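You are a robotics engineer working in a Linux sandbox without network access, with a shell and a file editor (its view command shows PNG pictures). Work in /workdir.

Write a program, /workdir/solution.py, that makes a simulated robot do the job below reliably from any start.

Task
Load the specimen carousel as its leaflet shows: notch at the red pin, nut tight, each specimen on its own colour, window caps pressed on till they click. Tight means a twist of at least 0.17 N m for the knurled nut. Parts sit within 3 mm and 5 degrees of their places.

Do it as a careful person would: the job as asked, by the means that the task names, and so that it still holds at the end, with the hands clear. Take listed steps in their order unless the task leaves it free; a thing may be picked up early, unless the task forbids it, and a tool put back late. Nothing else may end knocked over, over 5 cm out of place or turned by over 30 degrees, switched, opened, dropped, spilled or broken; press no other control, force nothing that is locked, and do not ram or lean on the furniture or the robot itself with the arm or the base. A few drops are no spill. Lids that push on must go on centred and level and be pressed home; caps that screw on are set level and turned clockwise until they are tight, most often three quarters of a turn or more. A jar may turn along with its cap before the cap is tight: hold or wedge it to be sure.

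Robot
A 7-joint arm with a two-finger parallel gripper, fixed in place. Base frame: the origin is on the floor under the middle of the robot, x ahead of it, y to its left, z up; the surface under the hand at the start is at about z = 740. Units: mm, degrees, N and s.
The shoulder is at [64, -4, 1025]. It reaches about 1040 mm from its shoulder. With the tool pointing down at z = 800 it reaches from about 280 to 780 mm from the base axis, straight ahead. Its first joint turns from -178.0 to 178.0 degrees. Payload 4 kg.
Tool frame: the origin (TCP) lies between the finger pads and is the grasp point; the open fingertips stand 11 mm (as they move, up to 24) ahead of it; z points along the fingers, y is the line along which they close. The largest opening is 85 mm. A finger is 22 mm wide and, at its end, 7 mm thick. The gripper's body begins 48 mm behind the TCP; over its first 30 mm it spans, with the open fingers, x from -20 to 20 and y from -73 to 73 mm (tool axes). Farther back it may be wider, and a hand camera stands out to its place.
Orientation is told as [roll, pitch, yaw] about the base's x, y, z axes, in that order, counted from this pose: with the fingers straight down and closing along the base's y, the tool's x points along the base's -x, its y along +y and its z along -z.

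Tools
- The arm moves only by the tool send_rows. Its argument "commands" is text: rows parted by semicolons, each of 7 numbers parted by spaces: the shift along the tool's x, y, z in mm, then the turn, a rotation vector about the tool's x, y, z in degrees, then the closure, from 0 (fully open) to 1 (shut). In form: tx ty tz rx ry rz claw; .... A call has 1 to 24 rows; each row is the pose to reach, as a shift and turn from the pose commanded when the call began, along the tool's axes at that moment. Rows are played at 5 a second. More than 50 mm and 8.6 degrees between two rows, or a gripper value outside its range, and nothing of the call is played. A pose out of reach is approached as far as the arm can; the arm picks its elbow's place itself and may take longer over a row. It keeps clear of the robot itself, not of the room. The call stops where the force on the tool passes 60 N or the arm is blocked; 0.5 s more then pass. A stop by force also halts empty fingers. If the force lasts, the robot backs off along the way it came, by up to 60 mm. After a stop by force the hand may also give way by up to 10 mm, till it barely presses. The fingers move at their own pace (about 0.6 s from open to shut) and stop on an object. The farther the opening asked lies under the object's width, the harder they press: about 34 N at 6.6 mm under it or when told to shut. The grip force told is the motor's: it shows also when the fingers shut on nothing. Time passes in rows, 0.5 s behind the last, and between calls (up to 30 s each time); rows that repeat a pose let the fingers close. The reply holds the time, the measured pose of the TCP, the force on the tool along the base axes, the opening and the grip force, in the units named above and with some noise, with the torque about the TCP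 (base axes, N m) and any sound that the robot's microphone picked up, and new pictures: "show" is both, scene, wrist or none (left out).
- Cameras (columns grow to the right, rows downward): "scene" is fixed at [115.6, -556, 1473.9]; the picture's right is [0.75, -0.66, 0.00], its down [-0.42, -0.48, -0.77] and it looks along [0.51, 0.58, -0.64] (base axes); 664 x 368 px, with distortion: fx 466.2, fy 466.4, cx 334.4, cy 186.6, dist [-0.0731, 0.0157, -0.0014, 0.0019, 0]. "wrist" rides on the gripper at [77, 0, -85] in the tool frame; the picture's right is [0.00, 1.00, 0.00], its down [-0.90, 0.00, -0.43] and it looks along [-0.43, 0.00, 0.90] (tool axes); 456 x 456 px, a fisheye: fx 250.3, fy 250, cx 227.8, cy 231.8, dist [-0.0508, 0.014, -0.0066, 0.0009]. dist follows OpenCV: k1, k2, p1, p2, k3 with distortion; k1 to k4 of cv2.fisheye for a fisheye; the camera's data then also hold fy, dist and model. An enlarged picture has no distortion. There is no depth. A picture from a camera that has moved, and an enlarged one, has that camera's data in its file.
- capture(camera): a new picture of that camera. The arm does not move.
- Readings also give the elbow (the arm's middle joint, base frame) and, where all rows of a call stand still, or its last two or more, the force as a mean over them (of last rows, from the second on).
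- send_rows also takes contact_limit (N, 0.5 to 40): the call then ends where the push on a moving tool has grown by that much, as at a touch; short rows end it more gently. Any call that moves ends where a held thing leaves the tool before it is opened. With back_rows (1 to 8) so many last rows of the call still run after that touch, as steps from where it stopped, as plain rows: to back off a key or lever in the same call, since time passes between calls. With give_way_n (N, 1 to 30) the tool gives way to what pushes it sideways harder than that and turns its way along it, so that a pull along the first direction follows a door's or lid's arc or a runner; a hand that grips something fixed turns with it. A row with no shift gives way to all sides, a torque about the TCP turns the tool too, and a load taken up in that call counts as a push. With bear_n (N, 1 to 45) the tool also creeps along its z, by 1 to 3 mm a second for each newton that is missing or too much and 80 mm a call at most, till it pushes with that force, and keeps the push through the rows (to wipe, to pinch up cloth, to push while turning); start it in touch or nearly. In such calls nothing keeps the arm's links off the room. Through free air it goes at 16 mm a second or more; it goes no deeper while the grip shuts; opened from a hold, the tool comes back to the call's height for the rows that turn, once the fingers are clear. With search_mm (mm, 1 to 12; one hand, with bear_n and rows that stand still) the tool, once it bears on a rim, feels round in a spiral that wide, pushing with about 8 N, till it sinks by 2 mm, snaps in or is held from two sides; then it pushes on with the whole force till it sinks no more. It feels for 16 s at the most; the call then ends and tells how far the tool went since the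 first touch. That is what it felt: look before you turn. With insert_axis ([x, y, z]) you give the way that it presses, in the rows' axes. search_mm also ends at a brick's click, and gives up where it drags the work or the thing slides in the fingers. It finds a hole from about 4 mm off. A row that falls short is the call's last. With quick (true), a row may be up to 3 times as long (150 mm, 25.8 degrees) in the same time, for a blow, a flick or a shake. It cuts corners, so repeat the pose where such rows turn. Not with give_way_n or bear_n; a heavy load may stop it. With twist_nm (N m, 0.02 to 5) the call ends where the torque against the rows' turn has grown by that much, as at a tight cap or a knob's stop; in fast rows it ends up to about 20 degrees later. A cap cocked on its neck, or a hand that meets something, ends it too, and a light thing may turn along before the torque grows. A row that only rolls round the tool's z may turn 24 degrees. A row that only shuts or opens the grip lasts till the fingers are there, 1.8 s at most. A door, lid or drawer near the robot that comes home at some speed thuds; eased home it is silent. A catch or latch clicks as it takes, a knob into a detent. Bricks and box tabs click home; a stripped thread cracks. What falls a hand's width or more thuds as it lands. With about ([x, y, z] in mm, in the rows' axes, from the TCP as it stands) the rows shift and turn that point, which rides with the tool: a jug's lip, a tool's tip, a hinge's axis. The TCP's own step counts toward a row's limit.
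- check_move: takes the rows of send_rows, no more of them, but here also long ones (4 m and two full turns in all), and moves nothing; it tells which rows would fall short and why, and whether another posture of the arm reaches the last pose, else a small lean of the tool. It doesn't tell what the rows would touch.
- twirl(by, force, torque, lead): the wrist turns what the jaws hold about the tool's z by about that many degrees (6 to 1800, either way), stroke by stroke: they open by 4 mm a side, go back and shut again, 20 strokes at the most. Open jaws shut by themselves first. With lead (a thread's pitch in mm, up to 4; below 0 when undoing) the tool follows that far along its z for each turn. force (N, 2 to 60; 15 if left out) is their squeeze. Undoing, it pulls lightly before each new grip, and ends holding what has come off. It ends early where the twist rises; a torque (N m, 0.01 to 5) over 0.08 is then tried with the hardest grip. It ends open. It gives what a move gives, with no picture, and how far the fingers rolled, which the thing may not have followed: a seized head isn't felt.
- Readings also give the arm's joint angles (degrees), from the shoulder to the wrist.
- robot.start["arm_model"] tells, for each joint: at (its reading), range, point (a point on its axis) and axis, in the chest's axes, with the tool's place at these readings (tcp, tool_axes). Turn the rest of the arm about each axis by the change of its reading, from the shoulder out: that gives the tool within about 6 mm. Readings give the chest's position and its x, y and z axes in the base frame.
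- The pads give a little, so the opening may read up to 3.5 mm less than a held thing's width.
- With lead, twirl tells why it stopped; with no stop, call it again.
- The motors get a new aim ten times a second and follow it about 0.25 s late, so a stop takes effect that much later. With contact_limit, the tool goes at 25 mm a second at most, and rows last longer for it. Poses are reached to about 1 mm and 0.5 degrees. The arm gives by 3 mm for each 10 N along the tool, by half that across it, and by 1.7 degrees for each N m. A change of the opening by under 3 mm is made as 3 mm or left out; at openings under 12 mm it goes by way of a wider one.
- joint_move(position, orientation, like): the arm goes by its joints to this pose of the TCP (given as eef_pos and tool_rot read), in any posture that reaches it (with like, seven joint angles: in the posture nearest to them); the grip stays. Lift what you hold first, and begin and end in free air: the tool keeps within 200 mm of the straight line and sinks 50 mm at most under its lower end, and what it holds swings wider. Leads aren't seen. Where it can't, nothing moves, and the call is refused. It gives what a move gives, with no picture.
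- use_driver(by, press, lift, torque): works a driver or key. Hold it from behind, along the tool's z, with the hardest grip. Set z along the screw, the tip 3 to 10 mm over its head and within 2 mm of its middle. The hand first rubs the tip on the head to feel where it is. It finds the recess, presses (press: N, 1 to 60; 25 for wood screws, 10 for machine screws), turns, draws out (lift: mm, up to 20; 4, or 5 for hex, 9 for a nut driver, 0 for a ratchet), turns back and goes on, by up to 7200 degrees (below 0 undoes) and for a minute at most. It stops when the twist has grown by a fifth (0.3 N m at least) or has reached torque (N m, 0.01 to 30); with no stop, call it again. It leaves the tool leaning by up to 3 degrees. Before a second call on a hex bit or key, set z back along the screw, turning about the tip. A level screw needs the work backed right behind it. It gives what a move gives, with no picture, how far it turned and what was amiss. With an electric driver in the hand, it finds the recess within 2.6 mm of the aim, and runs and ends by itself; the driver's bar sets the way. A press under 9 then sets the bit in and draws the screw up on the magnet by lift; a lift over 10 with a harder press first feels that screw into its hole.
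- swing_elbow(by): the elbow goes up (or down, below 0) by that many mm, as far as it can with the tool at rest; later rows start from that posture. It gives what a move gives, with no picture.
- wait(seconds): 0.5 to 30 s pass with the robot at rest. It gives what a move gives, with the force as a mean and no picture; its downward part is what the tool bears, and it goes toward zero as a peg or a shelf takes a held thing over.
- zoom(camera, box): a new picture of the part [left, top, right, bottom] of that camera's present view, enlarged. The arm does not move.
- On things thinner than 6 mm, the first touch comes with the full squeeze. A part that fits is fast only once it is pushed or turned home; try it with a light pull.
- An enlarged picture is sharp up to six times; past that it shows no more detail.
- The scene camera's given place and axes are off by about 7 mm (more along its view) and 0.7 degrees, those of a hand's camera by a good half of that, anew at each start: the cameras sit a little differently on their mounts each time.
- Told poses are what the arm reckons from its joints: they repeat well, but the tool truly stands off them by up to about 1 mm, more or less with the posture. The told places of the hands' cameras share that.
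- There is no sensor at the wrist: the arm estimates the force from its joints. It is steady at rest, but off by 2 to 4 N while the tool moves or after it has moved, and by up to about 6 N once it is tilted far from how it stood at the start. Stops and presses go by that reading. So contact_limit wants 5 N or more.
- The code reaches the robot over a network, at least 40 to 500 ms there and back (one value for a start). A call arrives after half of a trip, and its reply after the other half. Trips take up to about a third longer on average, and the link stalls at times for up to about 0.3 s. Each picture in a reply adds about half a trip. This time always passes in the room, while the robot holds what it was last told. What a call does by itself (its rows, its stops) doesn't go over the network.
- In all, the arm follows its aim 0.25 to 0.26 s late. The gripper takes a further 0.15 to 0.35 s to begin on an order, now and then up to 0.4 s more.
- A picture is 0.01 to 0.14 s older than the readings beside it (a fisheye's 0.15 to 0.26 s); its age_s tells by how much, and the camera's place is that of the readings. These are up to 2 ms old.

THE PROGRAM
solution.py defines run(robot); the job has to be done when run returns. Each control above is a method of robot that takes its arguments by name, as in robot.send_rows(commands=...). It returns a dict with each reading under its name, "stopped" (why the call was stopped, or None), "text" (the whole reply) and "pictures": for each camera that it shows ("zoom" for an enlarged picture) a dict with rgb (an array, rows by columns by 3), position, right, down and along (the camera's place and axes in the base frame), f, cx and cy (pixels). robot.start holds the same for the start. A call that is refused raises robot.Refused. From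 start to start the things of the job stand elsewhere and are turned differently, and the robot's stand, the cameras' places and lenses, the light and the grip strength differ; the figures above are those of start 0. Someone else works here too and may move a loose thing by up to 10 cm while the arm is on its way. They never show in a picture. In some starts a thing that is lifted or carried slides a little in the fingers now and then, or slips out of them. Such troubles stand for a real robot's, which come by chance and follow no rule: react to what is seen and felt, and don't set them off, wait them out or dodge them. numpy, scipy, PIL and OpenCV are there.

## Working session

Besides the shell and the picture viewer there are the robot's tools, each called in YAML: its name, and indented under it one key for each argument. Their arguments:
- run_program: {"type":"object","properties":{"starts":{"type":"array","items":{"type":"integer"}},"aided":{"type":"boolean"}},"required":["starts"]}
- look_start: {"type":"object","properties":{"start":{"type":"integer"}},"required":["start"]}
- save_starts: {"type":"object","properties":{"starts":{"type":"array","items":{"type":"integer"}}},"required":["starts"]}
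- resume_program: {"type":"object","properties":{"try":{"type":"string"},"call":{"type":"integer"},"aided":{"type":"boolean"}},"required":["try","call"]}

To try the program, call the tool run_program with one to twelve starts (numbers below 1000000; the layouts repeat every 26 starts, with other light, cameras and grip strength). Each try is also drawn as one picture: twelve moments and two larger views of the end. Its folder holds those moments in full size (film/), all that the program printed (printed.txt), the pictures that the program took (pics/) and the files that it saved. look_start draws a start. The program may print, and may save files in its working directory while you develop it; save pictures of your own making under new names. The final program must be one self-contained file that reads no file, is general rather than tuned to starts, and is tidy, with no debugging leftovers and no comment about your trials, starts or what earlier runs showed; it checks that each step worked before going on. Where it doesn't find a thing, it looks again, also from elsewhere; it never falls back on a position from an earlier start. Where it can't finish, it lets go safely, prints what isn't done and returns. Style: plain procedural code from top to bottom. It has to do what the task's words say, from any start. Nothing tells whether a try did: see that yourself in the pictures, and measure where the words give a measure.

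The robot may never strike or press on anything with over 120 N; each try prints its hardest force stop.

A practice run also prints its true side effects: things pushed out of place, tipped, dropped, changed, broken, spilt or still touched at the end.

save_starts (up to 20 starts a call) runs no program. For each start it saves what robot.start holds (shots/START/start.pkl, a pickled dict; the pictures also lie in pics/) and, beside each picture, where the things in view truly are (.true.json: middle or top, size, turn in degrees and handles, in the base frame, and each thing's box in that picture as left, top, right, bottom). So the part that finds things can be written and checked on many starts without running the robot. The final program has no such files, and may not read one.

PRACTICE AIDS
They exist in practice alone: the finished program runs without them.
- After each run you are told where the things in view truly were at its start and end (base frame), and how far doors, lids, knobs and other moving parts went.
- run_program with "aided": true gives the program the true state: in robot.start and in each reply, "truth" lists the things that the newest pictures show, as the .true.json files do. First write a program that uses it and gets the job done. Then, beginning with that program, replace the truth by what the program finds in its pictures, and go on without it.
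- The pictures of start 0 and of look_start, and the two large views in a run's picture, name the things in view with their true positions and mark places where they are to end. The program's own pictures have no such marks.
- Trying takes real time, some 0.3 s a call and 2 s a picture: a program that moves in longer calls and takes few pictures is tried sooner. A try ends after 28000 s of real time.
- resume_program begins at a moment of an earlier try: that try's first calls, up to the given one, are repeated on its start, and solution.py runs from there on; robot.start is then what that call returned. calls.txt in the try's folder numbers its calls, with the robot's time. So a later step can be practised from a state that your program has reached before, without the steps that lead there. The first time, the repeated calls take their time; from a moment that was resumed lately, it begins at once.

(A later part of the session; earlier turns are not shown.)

```bash
cd /workdir && cat src/a_head.py src/b_kit.py src/c_arm.py src/c_map.py
```

```text
"""Load the specimen carousel: plate, nut, three mounts, three window caps, six stubs.

Units are mm, degrees and N. A pose is a pair (point, rotation matrix) in the base frame.
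A part's own frame has its origin at the middle of its foot and z along its axis, upright.
"""
from contextlib import suppress
from types import SimpleNamespace

import cv2
import numpy as np
from scipy.ndimage import maximum_filter1d
from scipy.optimize import linear_sum_assignment
from scipy.spatial.transform import Rotation

UP = np.array([0.0, 0.0, 1.0])
FINGERS_DOWN = np.diag([-1.0, 1.0, -1.0])
CAMERA_AT = np.array([77.0, 0.0, -85.0])
CAMERA_AXES = np.array([[0.0, 1.0, 0.0], [-0.903, 0.0, -0.43], [-0.43, 0.0, 0.903]]).T
MOUNT_PLAY = np.array([4.0, 4.0, 8.0, 0.5, 0.5, 0.5])
TABLE_Z = 740.0
REST_Z = 1040.0
TIGHT = 0.25
BOARD_HALF = np.array([135.0, 310.0])
BOARD_THICK = 12.0
MAP_X, MAP_Y = np.arange(-450.0, 350.0), np.arange(-580.0, 580.0)


# ---------------------------------------------------------------- geometry

def turn(vector):
    return Rotation.from_rotvec(vector, degrees=True).as_matrix()


def turn_of(matrix):
    return Rotation.from_matrix(matrix).as_rotvec(degrees=True)


def yaw(angle):
    return turn([0.0, 0.0, angle])


def bearing(vector):
    return np.degrees(np.arctan2(vector[..., 1], vector[..., 0]))


def wrap(angle):
    return (angle + 180.0) % 360.0 - 180.0


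def unit(vector):
    return vector / np.linalg.norm(vector, axis=-1, keepdims=True)


def dot(a, b):
    return (a * b).sum(axis=-1)


def angle_between(a, b):
    return np.degrees(np.arccos(np.clip(dot(a, b), -1.0, 1.0)))


def angle_round(axis, a, b):
    return np.degrees(np.arctan2(dot(np.cross(a, b), axis), dot(a, b)))


def polar(radius, angle):
    return radius * np.cos(np.radians(angle)), radius * np.sin(np.radians(angle))


def slanted(heading, tilt):
    """The direction that leans from the vertical by `tilt` toward `heading`."""
    return np.array([*polar(np.sin(np.radians(tilt)), heading), np.cos(np.radians(tilt))])


def ring(radius, z):
    return np.c_[(*polar(radius, np.arange(0.0, 360.0, 12.0)), np.full(30, z))]


def outward(pose, points):
    """Points of a pose's own frame in the frame that the pose is given in."""
    return np.asarray(points, float) @ pose[1].T + pose[0]


def inward(pose, points):
    return (np.asarray(points, float) - pose[0]) @ pose[1]


def chain(a, b):
    return outward(a, b[0]), a[1] @ b[1]


def inverse(pose):
    return -pose[0] @ pose[1], pose[1].T


def raised(pose, by):
    return pose[0] + by * UP, pose[1]


def is_near(a, b, slack):
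    """Whether two poses differ by less than that many mm and degrees."""
    return np.linalg.norm(a[0] - b[0]) < slack and np.linalg.norm(turn_of(a[1].T @ b[1])) < slack


def tool_axes(heading, lean=0.0):
    """Tool with its camera toward `heading` and its fingers leaning that way by `lean`."""
    return yaw(heading + 180.0) @ turn([0.0, lean, 0.0]) @ FINGERS_DOWN

# ---------------------------------------------------------------- the kit

def make_shape(tubes, lines=(), spacing=1.5, loose=False):
    """Edges of a thing made of upright tubes (x, y, radius, bore, bottom, top) and straight lines."""
    points, steps, flanks = [], [], []
    rims = [(x, y, r, z) for x, y, radius, bore, bottom, top in tubes for r in (radius, bore) for z in {bottom, top}]
    for x, y, r, z in [rim for rim in rims if rim[2] and rims.count(rim) == 1]:
        count = max(12, int(2 * np.pi * r / spacing))
        angles = np.arange(count) * 360.0 / count
        points.append(np.c_[(*polar(r, angles), np.zeros(count))] + [x, y, z])
        steps.append(np.c_[(*polar(2 * np.pi * r / count, angles + 90), np.zeros(count))])
    for x, y, radius, _, bottom, top in tubes:
        count = int((top - bottom) / spacing)
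        flanks += [(x, y, radius, bottom + (k + 0.5) * (top - bottom) / count, side)
                   for k in range(count) for side in (-1, 1)]
    for a, b in np.array(lines, float):
        count = int(np.linalg.norm(b - a) / spacing)
        points.append(a + (b - a) * np.linspace(0.05, 0.95, count)[:, None])
        steps.append(np.tile((b - a) / count, (count, 1)))
    return SimpleNamespace(tubes=np.array([t for t in tubes if t[5] > t[4]], float), points=np.vstack(points),
                           steps=np.vstack(steps), flanks=np.array(flanks), spacing=spacing, loose=loose)


def within(tubes, points, skin=0.0):
    """Which points lie in the wall of one of the tubes, deeper than `skin`."""
    x, y, radius, bore, bottom, top = np.array(tubes, float).T
    r, z = np.hypot(points[:, :1] - x, points[:, 1:2] - y), points[:, 2:]
    return ((r < radius - skin) & (r >= bore) & (z > bottom + skin) & (z < top - skin)).any(axis=1)


def rectangle(x, y, half_x, half_y, z):
    corners = [(x + i * half_x, y + j * half_y, z) for i, j in ((1, 1), (-1, 1), (-1, -1), (1, -1))]
    return list(zip(corners, corners[1:] + corners[:1]))


def axis_turns():
    """Turns that point an upright axis every way, about 15 degrees apart."""
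    turns = [np.eye(3), turn([180.0, 0, 0])]
    for tilt in range(15, 180, 15):
        count = round(24 * np.sin(np.radians(tilt)))
        turns += [turn([*polar(tilt, k * 360 / count), 0]) for k in range(count)]
    return turns


def make_kind(name, width, band, entry, colours, body, tubes, lines=(), spacing=1.5, turns=None):
    """A sort of part.

    The pads hold it `width` apart, anywhere on the `band` of its axis. It sinks into its seat by `entry`.
    Its `body` is drums (x, y, radius, bottom, top); its `tubes` and `lines` are the edges as they show.
    It is recognised up to `span` away from where it is looked for.
    """
    radius = max(piece[2] for piece in body)
    grid = np.mgrid[-radius:radius:19j, -radius:radius:19j, 0.5:band[1] - 0.5:10j].reshape(3, -1).T
    return SimpleNamespace(name=name, width=width, band=band, height=band[1], entry=entry, colours=colours, body=body,
                           radius=radius, tubes=tubes, turns=turns or axis_turns(), filling=grid[within(tubes, grid)],
                           shape=make_shape(tubes, lines, spacing, True), span=max(9.0, 0.45 * radius))


WELLS = [polar(40.0, a) for a in (60, 180, 300)]
SOCKETS = [polar(43.0, a) for a in (15, -15)] + [polar(48.0, a) for a in (105, 135, 225, 255)]
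HOLDERS = [(x, y) for x in (-20.0, -90.0) for y in (-115.0, -175.0, -235.0)]
LABEL = (-123.0, 234.0, 8.0, 57.0)
NOTCH = rectangle(57.5, 0, 4.5, 5.2, 4.7)[:3]
PLATE_SEAT, NUT_SEAT, WELL_SEAT, SOCKET_SEAT, HOLDER_SEAT, THREAD = 28.0, 21.0, 5.0, 6.0, 1.0, 7.0

BOARD = make_shape([(x, y, 6.0, 1.8, 0, 8) for x, y in HOLDERS], rectangle(0, 0, *BOARD_HALF - 0.5, -0.5), 3.0)
STAND = make_shape([(0, 0, 18, 0, 14, 28), (0, 0, 2.9, 0, 28, 58), (58.5, 0, 3.9, 0, 14, 37)],
                   rectangle(0, 0, 64.55, 44.43, 13.3))
PLATE = make_kind(
    "plate", 22.0, (9.0, 21.0), 31.0, ["steel"],
    [(0, 0, 62, 0, 5), (0, 0, 11, 5, 21)]
    + [(*at, 14.7, 5, 10.5) for at in WELLS] + [(*at, 5.5, 5, 13) for at in SOCKETS],
    [(0, 0, 62, 0, 0, 4.7), (0, 0, 11, 3.3, 4.7, 20.6)]
    + [tube for at in WELLS for tube in ((*at, 19.7, 0, 4.7, 4.7), (*at, 14.7, 12.7, 4.7, 10.3))]
    + [tube for at in SOCKETS for tube in ((*at, 9.15, 0, 4.7, 4.7), (*at, 5.45, 1.7, 4.7, 12.5))],
    NOTCH, 2.5, [yaw(angle) for angle in range(0, 360, 3)] + [
        turn([*polar(tilt, side), 0]) @ yaw(angle) for tilt, step in ((12, 60), (24, 30), (36, 20))
        for side in range(0, 360, step) for angle in range(0, 360, 8)])
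NUT = make_kind("nut", 24.0, (6.0, 16.0), 3.0, ["brass"], [(0, 0, 7, 0, 6), (0, 0, 12.1, 6, 16)],
                [(0, 0, 7, 3.25, 0, 6), (0, 0, 12.2, 3.25, 6, 15.8)])
MOUNT = make_kind("mount", 25.0, (0.0, 18.0), 5.5, ["red", "green", "black"], [(0, 0, 12.5, 0, 18)],
                  [(0, 0, 12.38, 0, 0.7, 17.55)])
CAP = make_kind("cap", 33.2, (0.0, 20.0), 18.0, ["brass"] * 3, [(0, 0, 16.7, 0, 20)],
                [(0, 0, 16.9, 14.9, 0, 19.8), (0, 0, 16.9, 10.6, 19.8, 20.2), (0, 0, 14.9, 0, 19.8, 19.8)])
STUB = make_kind("stub", 12.7, (7.5, 18.0), 7.0, ["purple", "orange", "white", "brown", "yellow", "blue"],
                 [(0, 0, 1.6, 0, 7.5), (0, 0, 6.35, 7.5, 18)],
                 [(0, 0, 1.55, 0, 0.3, 8.2), (0, 0, 6.42, 0, 8.2, 17.8), (0, 0, 4.1, 0, 17.8, 17.8)], spacing=1.0)
KINDS = [PLATE, NUT, MOUNT, CAP, STUB]
FASTENED = ("nut", "cap")
PAINTS = {"table": (108, 131, 103), "board": (79, 80, 77), "steel": (125, 121, 102), "brass": (125, 96, 36),
          "red": (135, 30, 24), "green": (40, 98, 46), "black": (36, 35, 31), "purple": (80, 57, 101),
          "orange": (165, 82, 33), "white": (175, 168, 147), "brown": (80, 51, 30), "yellow": (165, 130, 27),
          "blue": (47, 76, 120)}


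def middle_of(kind, pose):
    return outward(pose, kind.height / 2 * UP)


def pose_about(kind, middle, axes):
    return middle - axes[:, 2] * kind.height / 2, axes


def upside_down(kind, pose):
    """The pose turned over so that the band, which looks much the same both ways up, stays where it is."""
    return outward(pose, sum(kind.band) * UP), pose[1] @ turn([180.0, 0, 0])


def tilt_of(pose):
    return angle_between(pose[1][:, 2], UP)


# ---------------------------------------------------------------- arm

def read(s, reply):
    s.reply = reply
    s.tool = (np.array(reply["eef_pos"], float),
              Rotation.from_euler("xyz", reply["tool_rot"], degrees=True).as_matrix() @ FINGERS_DOWN)
    s.opening = reply["opening"]
    s.heard += [line for line in reply["text"].splitlines() if line.startswith("heard")]


def measure_arm(s):
    """Shoulder point and link lengths, from the arm's model."""
    model = s.robot.start["arm_model"]
    points = np.array(model["point"])
    s.shoulder = np.array(s.robot.start["chest position"]) + [*points[0, :2], points[1, 2]]
    s.upper_arm = np.linalg.norm(points[3] - points[1])
    s.forearm = np.linalg.norm(points[5] - points[3])
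    s.hand = np.linalg.norm(model["tcp"] - points[5])
    s.reach = s.upper_arm + s.forearm - 9.0


def wrist_offset(s, pose):
    return pose[0] - s.hand * pose[1][..., 2] - s.shoulder


def posture(s, pose):
    """The seven joint angles that reach a pose, or a stack of poses, with the elbow up."""
    wrist = wrist_offset(s, pose)
    length = np.linalg.norm(wrist, axis=-1, keepdims=True)
    hinge = unit(np.cross(UP, wrist))
    cosine = np.clip((s.upper_arm ** 2 + length ** 2 - s.forearm ** 2) / (2 * s.upper_arm * length), -1, 1)
    upper = (cosine * wrist + np.sqrt(1 - cosine ** 2) * np.cross(wrist, hinge)) / length
    fore = unit(wrist - s.upper_arm * upper)
    along, closing = pose[1][..., 2], -pose[1][..., 1]
    knuckle = unit(np.cross(fore, along) + 1e-6 * hinge)
    knuckle *= np.where(dot(knuckle, hinge) < -0.3, -1.0, 1.0)[..., None]
    return np.array([bearing(wrist), angle_between(upper, UP), 0 * length[..., 0], angle_between(upper, fore),
                     -angle_round(fore, hinge, knuckle), angle_round(knuckle, fore, along),
                     -angle_round(along, knuckle, closing)])


def strain(s, pose):
    """0 for an easy posture, growing toward the joints' ends; infinite out of reach."""
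    _, _, _, elbow, twist, bend, roll = np.abs(posture(s, pose))
    excess = np.array([roll / 250, (roll - 110) / 15, (twist - 60) / 40, (25 - bend) / 25, (28 - elbow) / 15])
    possible = (np.linalg.norm(wrist_offset(s, pose), axis=-1) < s.reach) & (elbow < 133) & (bend < 108) & (roll < 163)
    return np.where(possible, np.maximum(excess, 0).sum(axis=0), np.inf)


def within_reach(s, pose):
    """The pose, drawn level toward the robot as far as the arm's length demands."""
    wrist = wrist_offset(s, pose)
    level = np.array([*wrist[:2], 0.0])
    over = np.linalg.norm(level) - np.sqrt(max((s.reach - 0.5) ** 2 - wrist[2] ** 2, 1.0))
    return pose[0] - max(0.0, over) * unit(level), pose[1]


def lean_and_heading(s, pose):
    """Split a tool's turn into a lean and a heading that never wraps through the wrist's end stop."""
    side = np.cross(-UP, pose[1][:, 2])
    lean = side / max(np.linalg.norm(side), 1e-9) * angle_between(-UP, pose[1][:, 2])
    ahead = bearing(wrist_offset(s, pose))
    return lean, ahead + wrap(bearing(turn(-lean) @ pose[1][:, 0]) - ahead)


def between(s, a, b, step=40.0, twist=8.2, count=None):
    """Poses from a (left out) to b, close enough to each other to be rows."""
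    (lean_a, heading_a), (lean_b, heading_b) = lean_and_heading(s, a), lean_and_heading(s, b)
    swing = np.linalg.norm(lean_b - lean_a) + abs(heading_b - heading_a)
    count = count or int(max(np.linalg.norm(b[0] - a[0]) / step, swing / twist)) + 1
    return [(a[0] + k * (b[0] - a[0]),
             turn(lean_a + k * (lean_b - lean_a)) @ tool_axes(heading_a + k * (heading_b - heading_a)))
            for k in np.arange(1, count + 1) / count]


def play(s, poses, **options):
    """Send the poses as rows. False if a call was stopped or fell short."""
    poses = [row for a, b in zip([s.aim] + poses, poses) for row in between(s, a, b, 48.0, 8.4)]
    for first in range(0, len(poses), 24):
        batch = poses[first:first + 24]
        steps = [chain(inverse(s.aim), pose) for pose in batch]
        rows = [" ".join(f"{v:.3f}" for v in [*shift, *turn_of(axes), s.claw]) for shift, axes in steps]
        read(s, s.robot.send_rows(commands="; ".join(rows), **options))
        s.aim = batch[-1]
        if s.reply["stopped"] or not is_near(s.tool, s.aim, 6.0):
            s.aim = s.tool
            return False
    return True


def glide(s, poses):
    """Move through free air. True if the tool arrived."""
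    done = play(s, poses)
    s.aim = s.tool
    return done


def set_opening(s, width):
    s.claw = float(np.clip(1.0 - width / 85.0, 0.0, 1.0))


def move_fingers(s, width):
    set_opening(s, width)
    play(s, [s.aim, s.aim])


def swing_to(s, pose):
    """Go by the joints, which also unwinds the wrist and sets the elbow upright. Where there is no way, stay."""
    orientation = Rotation.from_matrix(pose[1] @ FINGERS_DOWN).as_euler("xyz", degrees=True)
    with suppress(s.robot.Refused):
        read(s, s.robot.joint_move(position=pose[0].tolist(), orientation=orientation.tolist(),
                                   like=posture(s, pose).round(1).tolist()))
    s.aim = s.tool

# ---------------------------------------------------------------- keeping clear

def drum(pose, x, y, radius, bottom, top):
    return outward(pose, np.vstack([ring(radius, bottom), ring(radius, top)]) + [x, y, 0])


def brick(pose, x, y, half_x, half_y, bottom, top):
    return outward(pose, [(x + i * half_x, y + j * half_y, z) for i in (-1, 1) for j in (-1, 1) for z in (bottom, top)])


def part_solids(kind, pose):
    return [drum(pose, *piece) for piece in kind.body]


def fixture_solids(s):
    """The corners of each convex piece that stands on the board: red pin, stand, fences and holders."""
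    fences = [(69.5, 0, 4.5, 26), (-69.5, 0, 4.5, 26), (0, 49.5, 26, 4.5), (0, -49.5, 26, 4.5)]
    return ([drum(s.stand, 58.5, 0, 4, 14, 40), drum(s.stand, 0, 0, 4, 28, 59), drum(s.stand, 0, 0, 18, 14, 28),
             brick(s.stand, 0, 0, 65, 45, 0, 14)] + [brick(s.stand, *fence, 0, 12) for fence in fences]
            + [drum(s.board, x, y, 6, 0, 8) for x, y in HOLDERS])


def beyond_board(points):
    """How far points of the board's frame lie outside its edge."""
    return (np.abs(points[..., :2]) - BOARD_HALF).max(axis=-1)


def all_but(s, part):
    return [other for other in s.parts if other is not part]


def relief(s, parts):
    """A map, 1 mm to the cell, of how high the fixtures and these parts stand over the board's top."""
    heights = np.clip((MAP_X[:, None] - s.leaflets + 3) * 1.9 - BOARD_THICK, -BOARD_THICK, 260).astype(np.float32)
    solids = [solid for part in parts for solid in part_solids(part.kind, part.pose)]
    for solid in [brick(s.board, 0, 0, *BOARD_HALF, -BOARD_THICK, 0)] + fixture_solids(s) + solids:
        points = inward(s.board, solid)
        hull = cv2.convexHull(np.round((points[:, 1::-1] - [MAP_Y[0], MAP_X[0]]) * 8).astype(np.int32))
        inside = cv2.fillConvexPoly(np.zeros(heights.shape, np.uint8), hull, 1, shift=3) > 0
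        heights[inside] = np.maximum(heights[inside], points[:, 2].max())
    return heights


def grown(heights, margin):
    return cv2.dilate(heights, disc(margin)) + margin


def fingertip(width):
    """How far the fingertips stand ahead of the TCP at an opening."""
    return np.sqrt(57.15 ** 2 - (width / 2 - 5.7) ** 2) - 33.15


def hand_points(width):
    """Points all over the fingers, the gripper, its camera and the wrist, in the tool's frame."""
    tip, half = fingertip(width), width / 2
    boxes = [((-11, half, tip - 38), (11, half + 7, tip), 4.0),
             ((-7, half + 7, tip - 38), (7, half + 13.5, tip - 6), 5.0),
             ((-14, 0, tip - 62), (14, half + 35, tip - 38), 9.0),
             ((-19.5, 0, -102), (19.5, 75, tip - 62), 13.0),
             ((-53, 0, -125), (99, 22, -83), 15.0),
             ((-40, 0, -170), (80, 46, -125), 24.0),
             ((-45, 0, -320), (45, 45, -170), 32.0)]
    points = []
    for low, high, spacing in boxes:
        ticks = [np.linspace(a, b, int((b - a) / spacing) + 2) for a, b in zip(low, high)]
        grid = np.stack(np.meshgrid(*ticks), -1).reshape(-1, 3)
        points.append(grid[((grid == low) & (grid != 0) | (grid == high)).any(axis=1)])
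    return np.vstack([np.vstack(points) * [1, side, 1] for side in (-1, 1)])


def under(heights, points):
    """What a map, or each of several maps, holds under points of the board's frame."""
    i = np.clip(points[..., 0] - MAP_X[0] + 0.5, 0, len(MAP_X) - 1).astype(int)
    j = np.clip(points[..., 1] - MAP_Y[0] + 0.5, 0, len(MAP_Y) - 1).astype(int)
    return heights[..., i, j]


def headroom(s, heights, cloud, tools):
    """For a stack of tool poses, how far the cloud's points stay above the map."""
    points = cloud @ (tools[1].transpose(0, 2, 1) @ s.board[1]) + inward(s.board, tools[0])[:, None]
    return (points[..., 2] - under(heights, points)).min(axis=-1)


def stacked(poses):
    return np.array([pose[0] for pose in poses]), np.array([pose[1] for pose in poses])


def roomy_relief(s):
    """The map with room to spare, also for parts that have not been seen."""
    return np.maximum(grown(relief(s, all_but(s, s.held)), 12), 28.0)


def ground_track(s, a, b):
    """Evenly spaced points from a to b; with a load in hand they keep off the stand as far as they can."""
    def track(via):
        corners = np.array([a, [*via[:2], (a[2] + b[2]) / 2], b])
        along = np.r_[0, np.linalg.norm(np.diff(corners, axis=0), axis=1).cumsum()]
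        return np.array([np.interp(np.linspace(0, along[-1], 101), along, values) for values in corners.T]).T

    def cost(points):
        over = np.clip((115 - np.linalg.norm((points - s.stand[0])[:, :2], axis=1)) / 40, 0, 1)
        return np.linalg.norm(np.diff(points, axis=0), axis=1).sum() * (1 + 5 * over.mean())

    vias = [(*polar(radius, angle), 0) for radius in (110, 140, 170) for angle in range(0, 360, 15)]
    vias = [outward(s.board, via) for via in vias if s.held and via[0] < 60]
    return min([track(via) for via in [(a + b) / 2] + vias], key=cost)


def route(s, goal):
    """Rows to a pose that rise only where, and as far as, the hand and its load need to stay well clear."""
    load = part_solids(s.held.kind, inverse(s.held.hold)) if s.held else []
    widths = [s.opening] if s.held else np.linspace(s.opening, 85.0 * (1.0 - s.claw), 3)
    cloud = np.vstack([hand_points(width) for width in widths] + load)
    track = ground_track(s, s.aim[0], goal[0])
    length = np.linalg.norm(np.diff(track, axis=0), axis=1).sum()
    count = 4 * max(int(length / (25.0 if s.held else 40.0)) + 1, len(between(s, s.aim, goal)))
    poses = [within_reach(s, (track[round(100 * k / count)], axes))
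             for k, (_, axes) in enumerate([s.aim] + between(s, s.aim, goal, count=count))]
    lifts = maximum_filter1d(np.maximum(-headroom(s, roomy_relief(s), cloud, stacked(poses)), 0.0), 9)
    rows = [within_reach(s, raised(pose, lift)) for pose, lift in zip(poses[::4], lifts[::4])]
    return between(s, s.aim, rows[0], 25.0) + rows + between(s, rows[-1], goal, 25.0) + [goal]


def withdraw(s):
    """Go up and away from the leaflets, easing the wrist off its end stop, and swing to an easy posture."""
    height = REST_Z - s.board[0][2]
    for _ in range(6):
        (x, y, _), roll = inward(s.board, s.aim[0]), s.reply["joint angles"][6]
        axes = s.aim[1] @ yaw(40.0 * np.sign(roll) * (abs(roll) > 165))
        top, back = [(outward(s.board, [ahead, y, height]), axes) for ahead in (x, min(x, -100.0))]
        if glide(s, [within_reach(s, pose) for pose in between(s, s.aim, top) + between(s, top, back)]):
            break
    if s.tool[0][2] > REST_Z - 100:
        swing_to(s, (outward(s.board, [-200, 0, height]), tool_axes(bearing(s.board[1][:, 0]), 10)))


def straighten(s):
    """The elbow and the wrist drift as the hand turns; set them right before a joint runs out of range."""
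    _, _, swing, _, twist, _, _ = np.abs(s.reply["joint angles"])
    if twist > 125:
        withdraw(s)
    elif swing > 50:
        read(s, s.robot.swing_elbow(by=300))
        s.aim = s.tool


def grips(s, kind):
    return abs(s.opening - kind.width + 1.0) < 3.5


def travel(s, goal):
    """Bring the tool, and what it holds, to a pose. True if both arrived."""
    for _ in range(2):
        if not s.held:
            straighten(s)
        arrived = glide(s, route(s, goal))
        if s.held and not grips(s, s.held.kind):
            return False
        if arrived:
            return True
        withdraw(s)
    return False
```

```bash
cd /workdir && cat src/h_plan.py src/i_seat.py
```

```text
# ---------------------------------------------------------------- choosing a grip

SPINS = np.array([yaw(angle) for angle in range(0, 360, 5)])
MARGINS, CRAMPED = (1, 2, 3, 4), np.array([np.inf, 6.0, 2.0, 0.6, 0.0])
PICK_GAPS, RELEASE_GAP = (4.5, 2.0), 2.5


def band_of(kind):
    return np.outer(np.arange(*kind.band, 0.5) + 0.25, UP)


def pad_contact(kind, hold):
    """How well the pads cover each point of a part's band."""
    x, _, z = inward(hold, band_of(kind)).T
    return np.clip(np.minimum(fingertip(kind.width) - z, 11 - np.abs(x)), 0, 4)


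def holds_for(kind):
    """The ways in which the pads can take a part, as (cost, tool pose in the part's frame), the best first."""
    tip, holds = fingertip(kind.width), []
    for pitch in [0, 180] + [side * pitch for pitch in (10, 20, 30, 45, 60, 90, 120, 135, 155) for side in (-1, 1)]:
        axes = turn([0.0, pitch, 0.0]) @ FINGERS_DOWN
        for across in np.arange(-10.0, 10.5, 2.5):
            for depth in (-5, -3, -1, 0, 1, 2, 3, 5, 7):
                hold = (np.mean(kind.band) * UP - axes @ [across, 0, tip - depth], axes)
                contact = pad_contact(kind, hold).sum() / 8
                corner = outward(hold, [[-11, 0, tip], [11, 0, tip]])[:, 2].min()
                if contact > 1.4 and (kind is not PLATE or corner > 11.4):
                    weakness = max(10 - contact, 0) * 0.7 + 8 * (contact < 3)
                    holds.append((weakness + abs(across) / 4 + abs(depth) / 50, hold))
    return sorted(holds, key=lambda entry: entry[0])


def setbacks(s, tools):
    """A surcharge on each of a stack of tool poses for every grip like it that has failed."""
    return sum(3.0 * (np.linalg.norm(tools[0] - at, axis=1) < 5) * (np.abs(tools[1][..., 1] @ axes[:, 1]) > 0.93)
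               for at, axes in s.failed)


def grip_costs(s, maps, cloud, pose, hold, per_degree, limit):
    """What it costs to hold a part at a pose, for each spin about its axis; infinite from `limit` on."""
    turns = pose[1] @ SPINS
    tools = (pose[0] + turns @ hold[0], turns @ hold[1])
    lean, skew = angle_between(tools[1][..., 2], -UP), np.abs(angle_between(tools[1][..., 1], UP) - 90)
    costs = np.where((lean < 62) & (skew < 12), lean * per_degree + skew / 2, np.inf)
    if costs.min() < limit:
        costs += np.maximum(strain(s, tools), strain(s, raised(tools, 45.0))) + setbacks(s, tools)
    for points in (cloud[cloud[:, 2] > 5], cloud):
        live = costs < limit
        cramped = CRAMPED[(headroom(s, maps, points, (tools[0][live], tools[1][live])) > 0).sum(axis=0)]
        costs[live] += cramped if points is cloud else np.where(costs[live] + cramped < limit, 0, np.inf)
    return np.where(costs < limit, costs, np.inf)


def make_goal(pose, entry=0.0, cost=0.0, drop=0.0, final=False):
    """A place for a part: it sinks in there by `entry`, and is let go `drop` above where it comes to rest."""
    return SimpleNamespace(pose=raised(pose, drop), entry=entry - drop if entry else 0.0, cost=cost + drop / 2,
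                           drop=drop, final=final)


def margin_maps(s, part):
    heights = relief(s, all_but(s, part))
    return np.array([grown(heights, margin) for margin in MARGINS])


def finger_sweep(kind, gap):
    return np.vstack([hand_points(kind.width), hand_points(kind.width + 2 * gap)])


def direct_move(s, part, pose, goals):
    """The cheapest way to take a part from a pose to one of the goals: (cost, hold, its pose there, goal)."""
    kind, best = part.kind, (60.0, None, None, None)
    maps, picking, releasing = margin_maps(s, part), finger_sweep(kind, part.gap), finger_sweep(kind, RELEASE_GAP)
    for own, hold in holds_for(kind):
        limit = best[0] - own - min(goal.cost for goal in goals)
        if limit <= 0:
            break
        taking = own + grip_costs(s, maps, picking, pose, hold, 1 / 15, limit)
        square = np.allclose(hold[0][:2], 0) and np.allclose(hold[1], FINGERS_DOWN)
        for goal in goals:
            limit = best[0] - taking.min() - goal.cost
            if limit > 0 and (square or not (goal.final and kind is NUT)):
                leaving = grip_costs(s, maps, releasing, goal.pose, hold, 1 / 6 if goal.entry else 1 / 15, limit)
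                i, j = [(taking + leaving).argmin()] * 2 if kind is PLATE else [taking.argmin(), leaving.argmin()]
                if taking[i] + leaving[j] + goal.cost < best[0]:
                    best = (taking[i] + leaving[j] + goal.cost, chain((np.zeros(3), SPINS[i]), hold),
                            (goal.pose[0], goal.pose[1] @ SPINS[j] @ SPINS[i].T), goal)
    return best


def resting_places(s, part, lying):
    """Free places, as (pose, entry), where a part can be set down upright or on its side for a better grip."""
    kind = part.kind

    def room(point):
        return min([distance_to(other, point) - other.kind.radius for other in all_but(s, part)] + [90.0])

    def roomiest(places, z):
        return max((outward(s.board, [x, y, z]) for x, y in places), key=room)

    near = roomiest([(-215, y) for y in (0, 60, -60, 120, -120, 180, -180)], -BOARD_THICK)
    far = roomiest([(x, y) for x in (20, 60, -20) for y in (200, 240, 160)], 0.0)
    if lying:
        ways = [(near, 100), (near, -100), (far, 180), (far, 140)]
        return [(pose_about(kind, at + kind.radius * UP, yaw(bearing(at - s.shoulder) + side) @ turn([0, 90.0, 0])), 0)
                for at, side in ways if room(at) > kind.radius + 15]
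    if kind is STUB:
        holders = [roomiest(HOLDERS[:3], HOLDER_SEAT), roomiest(HOLDERS[3:], HOLDER_SEAT)]
        return [((at, np.eye(3)), kind.entry) for at in holders if room(at) > 15]
    return [((at, s.stand[1]), 0) for at in (near, far) if room(at) > kind.radius + 10]


def next_move(s, part, pose, seat, stops=2):
    """The first move of the cheapest way to a seat, with at most that many changes of grip on the way."""
    best = direct_move(s, part, pose, [make_goal(seat, part.kind.entry, final=True)])
    if best[0] < 11.0 or not stops:
        return best
    goals = []
    for lying in (False, True)[:1 + (stops == 2 and tilt_of(pose) > 50)]:
        for place, entry in resting_places(s, part, lying):
            cost = 4.0 + next_move(s, part, place, seat, int(lying))[0]
            goals += [make_goal(place, entry, cost, drop) for drop in ((0, 4, 8, 11) if lying else (0, 3))]
    return min([best, direct_move(s, part, pose, goals)], key=lambda move: move[0]) if goals else best


def set_down(s, kind, at, axes):
    """The pose of a part that is turned this way and just touches the board or table at a place."""
    pose = pose_about(kind, at, axes)
    return raised(pose, -height_over_floor(s, kind, pose))


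def clearing_move(s, part):
    """A move that only brings a part, as it lies, to a free place."""
    places = [pose[0] for pose, _ in resting_places(s, part, True) if distance_to(part, pose[0]) > 40]
    goals = [make_goal(set_down(s, part.kind, at, yaw(spin) @ part.pose[1]), drop=drop)
             for at in places[::2] for spin in (0, 90, 180, 270) for drop in (0, 4)]
    return direct_move(s, part, part.pose, goals) if goals else (np.inf, None, None, None)


def drag_stroke(s, part):
    """A pose with the shut fingertips on a part's top, and the way from there to open ground. None without room."""
    heights, body = relief(s, all_but(s, part)), np.vstack(part_solids(part.kind, part.pose))
    top = body[body[:, 2] > body[:, 2].max() - 0.5].mean(axis=0)
    clutter = cv2.GaussianBlur(np.clip(heights - inward(s.board, body)[:, 2].min() - 2, 0, 20), (0, 0), 15)

    def hindrance(way):
        path = stacked([(part.pose[0] + length * way, part.pose[1]) for length in (0, 4, 8, 12, 16)])
        gaps = np.minimum(headroom(s, heights, part.kind.filling, path), 0)
        return under(clutter, inward(s.board, top + 25 * way)) + (gaps[0] - gaps.min()) + way @ unit(top - s.shoulder)

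    grips = [(top - axes @ [x, y, fingertip(0.0)], axes) for heading in range(0, 360, 15) for lean in (0, 20, -20, 40)
             for axes in [tool_axes(heading, lean)] for x in (-8, 0, 8) for y in (-4, 0, 4)]
    tools, hand = stacked(grips), hand_points(0.0)
    costs = strain(s, raised(tools, 30.0)) + angle_between(tools[1][..., 2], -UP) / 10 + setbacks(s, tools)
    for way in sorted([slanted(heading, 90) for heading in range(0, 360, 15)], key=hindrance):
        rooms = [headroom(s, grown(heights, 1), hand, (tools[0] + k * way, tools[1])) for k in (0, 10, 20, 30)]
        total = np.where(np.min(rooms, axis=0) > -0.6, costs, np.inf) + (tools[0] - top) @ way / 4
        if np.isfinite(total.min()):
            return grips[total.argmin()], way
    return None


# ---------------------------------------------------------------- the carousel

def make_seats(kind, places, z, colours):
    return [SimpleNamespace(kind=kind, at=np.array([x, y, z]), colour=colour, part=None, fast=kind.name not in FASTENED)
            for (x, y), colour in zip(places, colours)]


def read_seats(s, views):
    """The seats on the plate, with the colours that are painted round them."""
    def colours(kind, places, radius):
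        rings = [ring_pixels(s, views, chain(s.carousel, ([x, y, 0], np.eye(3))), radius, 4.7) for x, y in places]
        return linear_sum_assignment([np.percentile(paint_gaps(rgb * s.gain, kind.colours), 35, axis=0)
                                      for rgb in rings])[1]

    return (make_seats(NUT, [(0, 0)], NUT_SEAT, [0])
            + make_seats(MOUNT, WELLS, WELL_SEAT, colours(MOUNT, WELLS, 17.3))
            + make_seats(CAP, WELLS, WELL_SEAT, range(3))
            + make_seats(STUB, SOCKETS, SOCKET_SEAT, colours(STUB, SOCKETS, 7.5)))


def seat_pose(s, seat):
    return outward(s.carousel, seat.at), s.carousel[1]


def occupy(s, seat, part):
    seat.part, part.seated, part.pose = part, True, seat_pose(s, seat)


def vacate(seat):
    part, seat.part = seat.part, None
    part.seated = False
    return part


def seated_tubes(s):
    return [(x + dx, y + dy, radius, bore, bottom + dz, top + dz) for seat in s.seats if seat.part
            for dx, dy, dz in [seat.at] for x, y, radius, bore, bottom, top in seat.kind.tubes]


def measure_carousel(s, views):
    """Follow the plate and all that is seated on it: the stand has some play on the board."""
    level = raised(s.carousel, s.stand[0][2] + PLATE_SEAT - s.carousel[0][2])
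    s.carousel = fit(s, make_shape(seated_tubes(s), NOTCH, 2.0), level, views, [1, 1, 0.03, 0, 0, 1], (9, 6, 4, 4))
    for seat in s.seats:
        if seat.part:
            occupy(s, seat, seat.part)


def is_home(s, seat, pose):
    """Whether a part at this pose sits in the seat."""
    home = raised(s.stand, PLATE_SEAT) if seat.kind is PLATE else seat_pose(s, seat)
    return (np.linalg.norm(middle_of(seat.kind, pose) - middle_of(seat.kind, home)) < 2.0 and tilt_of(pose) < 4.5
            and (seat.kind is not PLATE or angle_between(pose[1][:, 0], home[1][:, 0]) < 3.5))


def looks_home(s, seat, views):
    """Whether the pictures show the right part, the right way up, in a seat that isn't yet counted as filled."""
    kind, play = seat.kind, [1, 1, 2, 1, 1, 1]
    pose = fit(s, kind.shape, seat_pose(s, seat), views, play, span=2.5)
    found, share = match(s, kind.shape, pose, views)
    if kind is MOUNT:
        upright = right_way_up(s, views, pose) is pose
    else:
        rival = fit(s, kind.shape, upside_down(kind, pose), views, play)
        upright = merit(found, share) > merit(*match(s, kind.shape, rival, views))
    if not (upright and share > 0.75 and is_home(s, seat, pose)):
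        return False
    tones = tones_of(s, views, kind, pose)
    return tones[seat.colour] < tones.min() + 0.15


def view_carousel(s):
    ahead = bearing(s.board[1][:, 0])
    return look_from(s, outward(s.carousel, 15 * UP), 78, [(ahead - 90, 28), (ahead, 10), (ahead + 90, 28)], 195)


def view_seat(s, seat):
    if seat.kind is PLATE or seat.kind is NUT:
        return view_carousel(s)
    heading = bearing(s.tool[1][:, 0])
    return look_from(s, middle_of(seat.kind, seat_pose(s, seat)), 40, [(heading - 55, 26), (heading + 55, 26)])
```

```bash
cd /workdir && cat src/j_hand.py src/k_main.py
```

```text
# ---------------------------------------------------------------- handling parts

def descend(s, pose, start, end, step, limit):
    """Go straight down from `start` to `end` mm over a pose. False if the tool touched something first."""
    heights = np.linspace(start, end, int((start - end) / step) + 2)[1:]
    return play(s, [raised(pose, height) for height in heights], contact_limit=limit)


def rise(s, by):
    rows = [within_reach(s, pose) for pose in between(s, s.aim, raised(s.aim, by), 12.0)]
    for _ in range(2):
        if glide(s, rows + rows[-1:]) or s.held:
            break
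        rows = rows[-1:]


def release(s):
    move_fingers(s, s.held.kind.width + 2 * RELEASE_GAP)
    s.held = None


def pose_in_hand(s):
    return chain(s.tool, inverse(s.held.hold))


def still_held(s):
    """Whether the part is in the fingers. If it has slipped out, it is noted as being where that was felt."""
    if s.held and not grips(s, s.held.kind):
        s.held.pose, s.held = pose_in_hand(s), None
    return bool(s.held)


def pick(s, part, hold):
    """Take a last look at a part, grip it and lift it. True if it is in the hand."""
    kind = part.kind
    set_opening(s, kind.width + 2 * part.gap)
    if not travel(s, raised(chain(part.pose, hold), 32)):
        s.failed.append(chain(part.pose, hold))
        return False
    views = [look(s, middle_of(kind, part.pose), kind.radius + 16)]
    seen = fit(s, kind.shape, part.pose, views, [3, 3, 0.05, 0, 0, 3], span=6)
    if match(s, kind.shape, seen, views)[1] < 0.6 or not is_near(seen, part.pose, 3.0):
        s.failed.append(chain(part.pose, hold))
        return False
    grip = chain(seen, hold)
    free = descend(s, grip, 32, 12, 5, 10)
    s.aim = s.tool
    if free and descend(s, grip, 12, 0, 3, 8):
        move_fingers(s, 0.0)
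        if grips(s, kind):
            part.hold = chain(hold, (inward(grip, s.tool[0]) * [1, 0, 1], np.eye(3)))
            s.held = part
        else:
            move_fingers(s, kind.width + 2 * part.gap)
    if not s.held:
        s.failed.append(grip)
    rise(s, 30)
    return still_held(s)


def measure_hold(s):
    """Look how the part sits in the fingers by now. Gives the picture, with the part masked, and whether it slid.

    One picture tells little along the line of sight, so a part counts as having slid only where that shows plainly.
    """
    kind, expected, axes = s.held.kind, pose_in_hand(s), s.tool[1]
    middle = middle_of(kind, expected)
    pivot = outward(expected, np.average(band_of(kind), axis=0, weights=pad_contact(kind, s.held.hold) + 1e-6))
    views = [look(s, middle, max(42, kind.radius))]
    wobble = [1.5 * (kind is STUB), 1.0 if kind is PLATE else 0.1, 2]
    near, far = [fit(s, kind.shape, expected, views, [3, 0.6, 3] + wobble, span=span, axes=axes) for span in (3.5, 9)]
    strayed = match(s, kind.shape, far, views)[1] > match(s, kind.shape, near, views)[1] + 0.1
    straight, span = (far, 9) if strayed else (near, 3.5)
    tries = [fit(s, kind.shape, nudged(expected, pivot, [0 * UP, pitch * axes[:, 1]]), views, [3, 0.6, 3, 2, 6, 2],
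                 span=span, axes=axes) for pitch in (0, -15, 15, -30, 30)]
    askew = max(tries, key=lambda pose: merit(*match(s, kind.shape, pose, views)))
    turned = match(s, kind.shape, askew, views)[1] > match(s, kind.shape, straight, views)[1] + 0.08
    sight, shift = unit(middle - eye(s, views[0])[0]), straight[0] - expected[0]
    sunk = (shift - (shift @ sight) * sight)[2] < -0.9 or shift @ sight > 6.5
    if turned:
        seen = (askew[0] + (pivot - outward(askew, inward(expected, pivot))) @ sight * sight, askew[1])
    else:
        seen = fit(s, kind.shape, expected, views, ([0.05, 0.6, 6] if sunk else [0.7, 0.6, 0.05]) + wobble,
                   span=span, axes=axes)
    if pad_contact(kind, chain(inverse(seen), s.tool)).any():
        s.held.hold = chain(inverse(seen), s.tool)
    return hide(s, views[0], finger_solids(views[0]) + part_solids(kind, seen)), turned or sunk


def insert(s, pose, goal):
    """Lower the held part to a pose, feeling for the opening if it catches. True if it went in."""
    tool = chain(pose, s.held.hold)
    if not glide(s, [raised(tool, goal.entry + 7)] + [raised(tool, goal.entry + 3)] * 2):
        return False
    if descend(s, tool, goal.entry + 3, 0.0 if goal.drop else -2.5, 1.5, 7):
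        glide(s, [raised(s.aim, s.tool[0][2] - s.aim[0][2])])
    if goal.entry and grips(s, s.held.kind) and s.tool[0][2] - tool[0][2] > 2.0 + (s.held.kind is CAP):
        play(s, [s.aim] * 8, bear_n=14, search_mm=4, insert_axis=(-UP @ s.aim[1]).round(4).tolist())
        s.aim = s.tool
        if not s.reply["stopped"]:
            glide(s, [raised(s.aim, 0.45 * max(s.reply["force"][2], 0.0))])
    off = s.tool[0] - tool[0]
    return off[2] < (max(0.5 * goal.entry, 2.5) if goal.entry else 5.0) and np.linalg.norm(off[:2]) < 5.5


def has_room(s, tool):
    """Whether the hand, with its fingers on the held part, fits in at a pose."""
    hand = hand_points(s.held.kind.width + RELEASE_GAP)
    return headroom(s, relief(s, all_but(s, s.held)), hand, stacked([tool]))[0] > -2.0


def best_spin(s, pose):
    """The pose of a round part, turned about its axis so that the hand has most room. None if it has none."""
    maps, hand = margin_maps(s, s.held), finger_sweep(s.held.kind, RELEASE_GAP / 2)
    costs = grip_costs(s, maps, hand, pose, s.held.hold, 1 / 6, 60.0)
    return (pose[0], pose[1] @ SPINS[costs.argmin()]) if np.isfinite(costs.min()) else None


def put(s, pose, goal):
    """Carry the held part to a goal and set it in there. True if it is there, still gripped."""
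    for _ in range(4):
        if not pose or not travel(s, raised(chain(pose, s.held.hold), goal.entry + 12)):
            break
        view, slid = measure_hold(s)
        if goal.final and s.held.kind is not PLATE:
            on_plate = inward(s.carousel, pose[0])
            measure_carousel(s, [view])
            pose = (outward(s.carousel, on_plate), pose[1])
        if slid and goal.final and s.held.kind is NUT:
            break
        if not has_room(s, chain(pose, s.held.hold)):
            pose = s.held.kind is not PLATE and best_spin(s, pose)
        elif insert(s, pose, goal) or not still_held(s):
            return still_held(s)
        else:
            rise(s, goal.entry + 12)
    return False


def set_aside(s):
    """Put the held part down, just as it hangs, where there is room, and let go."""
    part = s.held
    for (at, _), _ in resting_places(s, part, True):
        if still_held(s):
            pose = set_down(s, part.kind, at, pose_in_hand(s)[1])
            drop = max(0.0, pose[0][2] + 2 - outward(chain(pose, part.hold), hand_points(s.opening))[:, 2].min())
            if put(s, raised(pose, drop), make_goal(pose, drop=drop)):
                break
    if still_held(s):
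        part.pose = pose_in_hand(s)
        release(s)
        rise(s, 30)


def drag(s, tool, way):
    """Set the shut fingertips lightly on what is under them and draw it along."""
    set_opening(s, 0.0)
    s.failed.append(tool)
    if travel(s, raised(tool, 15)):
        descend(s, tool, 15, -6, 1.5, 5)
        play(s, [(s.aim[0] - 2.0 * UP + length * way, s.aim[1]) for length in range(0, 31, 3)], contact_limit=20)
        s.aim = s.tool
        rise(s, 30)


def tighten(s):
    """Run the nut down its thread. True once it resists the full twist without turning further."""
    for _ in range(8):
        read(s, s.robot.twirl(by=1800, force=15, torque=TIGHT, lead=1.0))
        s.aim = s.tool
        if "twist" in (s.reply["stopped"] or "") and abs(s.reply["fingers rolled"]) < 45:
            return True
        if s.opening < NUT.width - 4:
            break
    return False


def clicked(s):
    """Whether a click was heard since this was last asked."""
    heard, s.heard = s.heard, []
    return any(word in line for line in heard for word in ("snap", "click"))


def press(s, seat):
    """Push a cap home with both fingertips on its rim. True if it clicks."""
    at = seat_pose(s, seat)[0]
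    tool = min([(at + (CAP.height + fingertip(22.0)) * UP, tool_axes(bearing(at - s.carousel[0]) + side))
                for side in (0, 180)], key=lambda pose: strain(s, pose))
    set_opening(s, 22.0)
    for force in (30, 45, 45):
        if travel(s, raised(tool, 12)):
            descend(s, tool, 12, -3, 2, 6)
            play(s, [s.aim] * 10, bear_n=force)
            s.aim = s.tool
            rise(s, 45)
            if clicked(s):
                return True
    return False


# ---------------------------------------------------------------- the job

def find_again(s, part, sure=False):
    """Find a part anew, first below where it was last known. Unless that is `sure`, all else is looked at too."""
    s.parts = all_but(s, part)
    found = add_part(s, [part.kind], landing(s, part.kind, middle_of(part.kind, part.pose)))
    if not (found and sure):
        take_stock(s, survey(s, SURVEYS[0]))
        search(s, part.kind)


def carry(s, part, seat, hold, pose, goal):
    """One move of a part, to its seat or to a resting place, with a look at how it went."""
    s.heard = []
    placed = pick(s, part, hold) and put(s, pose, goal)
    if placed:
        part.pose = raised(pose, -goal.drop)
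        if goal.final and part.kind.name in FASTENED:
            seat.fast = tighten(s) if part.kind is NUT else clicked(s)
        release(s)
        rise(s, 30)
    elif still_held(s):
        set_aside(s)
    if not (placed and goal.final and confirm(s, part, seat)):
        find_again(s, part, placed and not goal.final)


def confirm(s, part, seat):
    """Finish a part's seating and check it. True if it sits home."""
    part.pose = seat_pose(s, seat)
    if part.kind is NUT:
        withdraw(s)
    if part.kind is CAP and not seat.fast:
        seat.fast = press(s, seat)
    views = view_seat(s, seat)
    if not looks_home(s, seat, views):
        return False
    occupy(s, seat, part)
    measure_carousel(s, views)
    if part.kind is PLATE:
        s.seats = [seat] + read_seats(s, views)
    return True


def pairings(s, kind):
    """The loose parts of a kind, each with the open seat of its colour; those on the stand first, then upright ones."""
    parts = [part for part in s.parts if part.kind is kind and not part.seated]
    seats = [seat for seat in s.seats if seat.kind is kind and not seat.part]
    gaps = [[part.tones[seat.colour] + distance_to(part, seat_pose(s, seat)[0]) / 1e4 for seat in seats]
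            for part in parts]
    pairs = [(parts[i], seats[j]) for i, j in zip(*linear_sum_assignment(gaps))] if parts else []
    return sorted(pairs, key=lambda pair: (distance_to(pair[0], s.stand[0]) > 62, tilt_of(pair[0].pose) > 8,
                                           pair[1].colour))


def free_up(s, part, seat):
    """Get a part out of a place from which there is no way to its seat. False if it can't be reached."""
    _, hold, pose, goal = clearing_move(s, part)
    stroke = None if goal else drag_stroke(s, part)
    if goal:
        carry(s, part, seat, hold, pose, goal)
    elif stroke:
        drag(s, *stroke)
        find_again(s, part, True)
    return bool(goal or stroke)


def advance(s, kind):
    """Make one move toward having the parts of a kind seated. False if there is none to make."""
    if not pairings(s, kind):
        search(s, kind)
    for part, seat in pairings(s, kind):
        if is_home(s, seat, part.pose) and confirm(s, part, seat):
            return True
        for gap in PICK_GAPS:
            part.gap = gap
            _, hold, pose, goal = next_move(s, part, part.pose, raised(seat_pose(s, seat), THREAD * (kind is NUT)))
            if goal:
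                carry(s, part, seat, hold, pose, goal)
                return True
    return any(free_up(s, part, seat) for part, seat in pairings(s, kind))


def fill(s, kind):
    """Bring all parts of a kind to their seats. True if they are there."""
    for _ in range(10 + 4 * len(kind.colours)):
        if all(seat.part for seat in s.seats if seat.kind is kind) or not advance(s, kind):
            break
    return all(seat.part for seat in s.seats if seat.kind is kind)


def final_check(s):
    """Look at the loaded carousel, and take up again what doesn't sit home. True if all does."""
    views = view_carousel(s)
    measure_carousel(s, views)
    for seat in [seat for seat in s.seats if seat.kind is CAP or seat.kind is STUB]:
        part = vacate(seat)
        if looks_home(s, seat, views):
            occupy(s, seat, part)
        else:
            find_again(s, part)
    return all(seat.part for seat in s.seats)


def load_carousel(s):
    """Do the leaflet's steps in their order. Gives what isn't done."""
    views = find_stand(s)
    if not views:
        return ["the stand was not found, so nothing is loaded"]
    s.carousel = raised(s.stand, PLATE_SEAT)
    s.seats = make_seats(PLATE, [(0, 0)], 0.0, [0])
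    take_stock(s, views)
    for kind in KINDS:
        search(s, kind)
    for _ in range(3):
        for kind in KINDS:
            if not fill(s, kind):
                return [f"a {kind.name} is not in its seat, and the steps after it are left out"]
        if final_check(s):
            return [f"a {seat.kind.name} is not fast" for seat in s.seats if not seat.fast]
    return ["not all parts sit home"]


def run(robot):
    s = SimpleNamespace(robot=robot, heard=[], claw=0.0, held=None, parts=[], seats=[], failed=[])
    read(s, robot.start)
    s.aim, s.wrist = s.tool, make_view(s, robot.start["pictures"]["wrist"])
    measure_arm(s)
    try:
        undone = load_carousel(s)
    except robot.Refused as refusal:
        undone = [f"the robot refused a move ({refusal}), and the rest is left out"]
        s.aim = s.tool
        if s.held:
            set_aside(s)
    withdraw(s)
    print("Not done: " + "; ".join(undone) if undone else "The carousel is loaded.")
```

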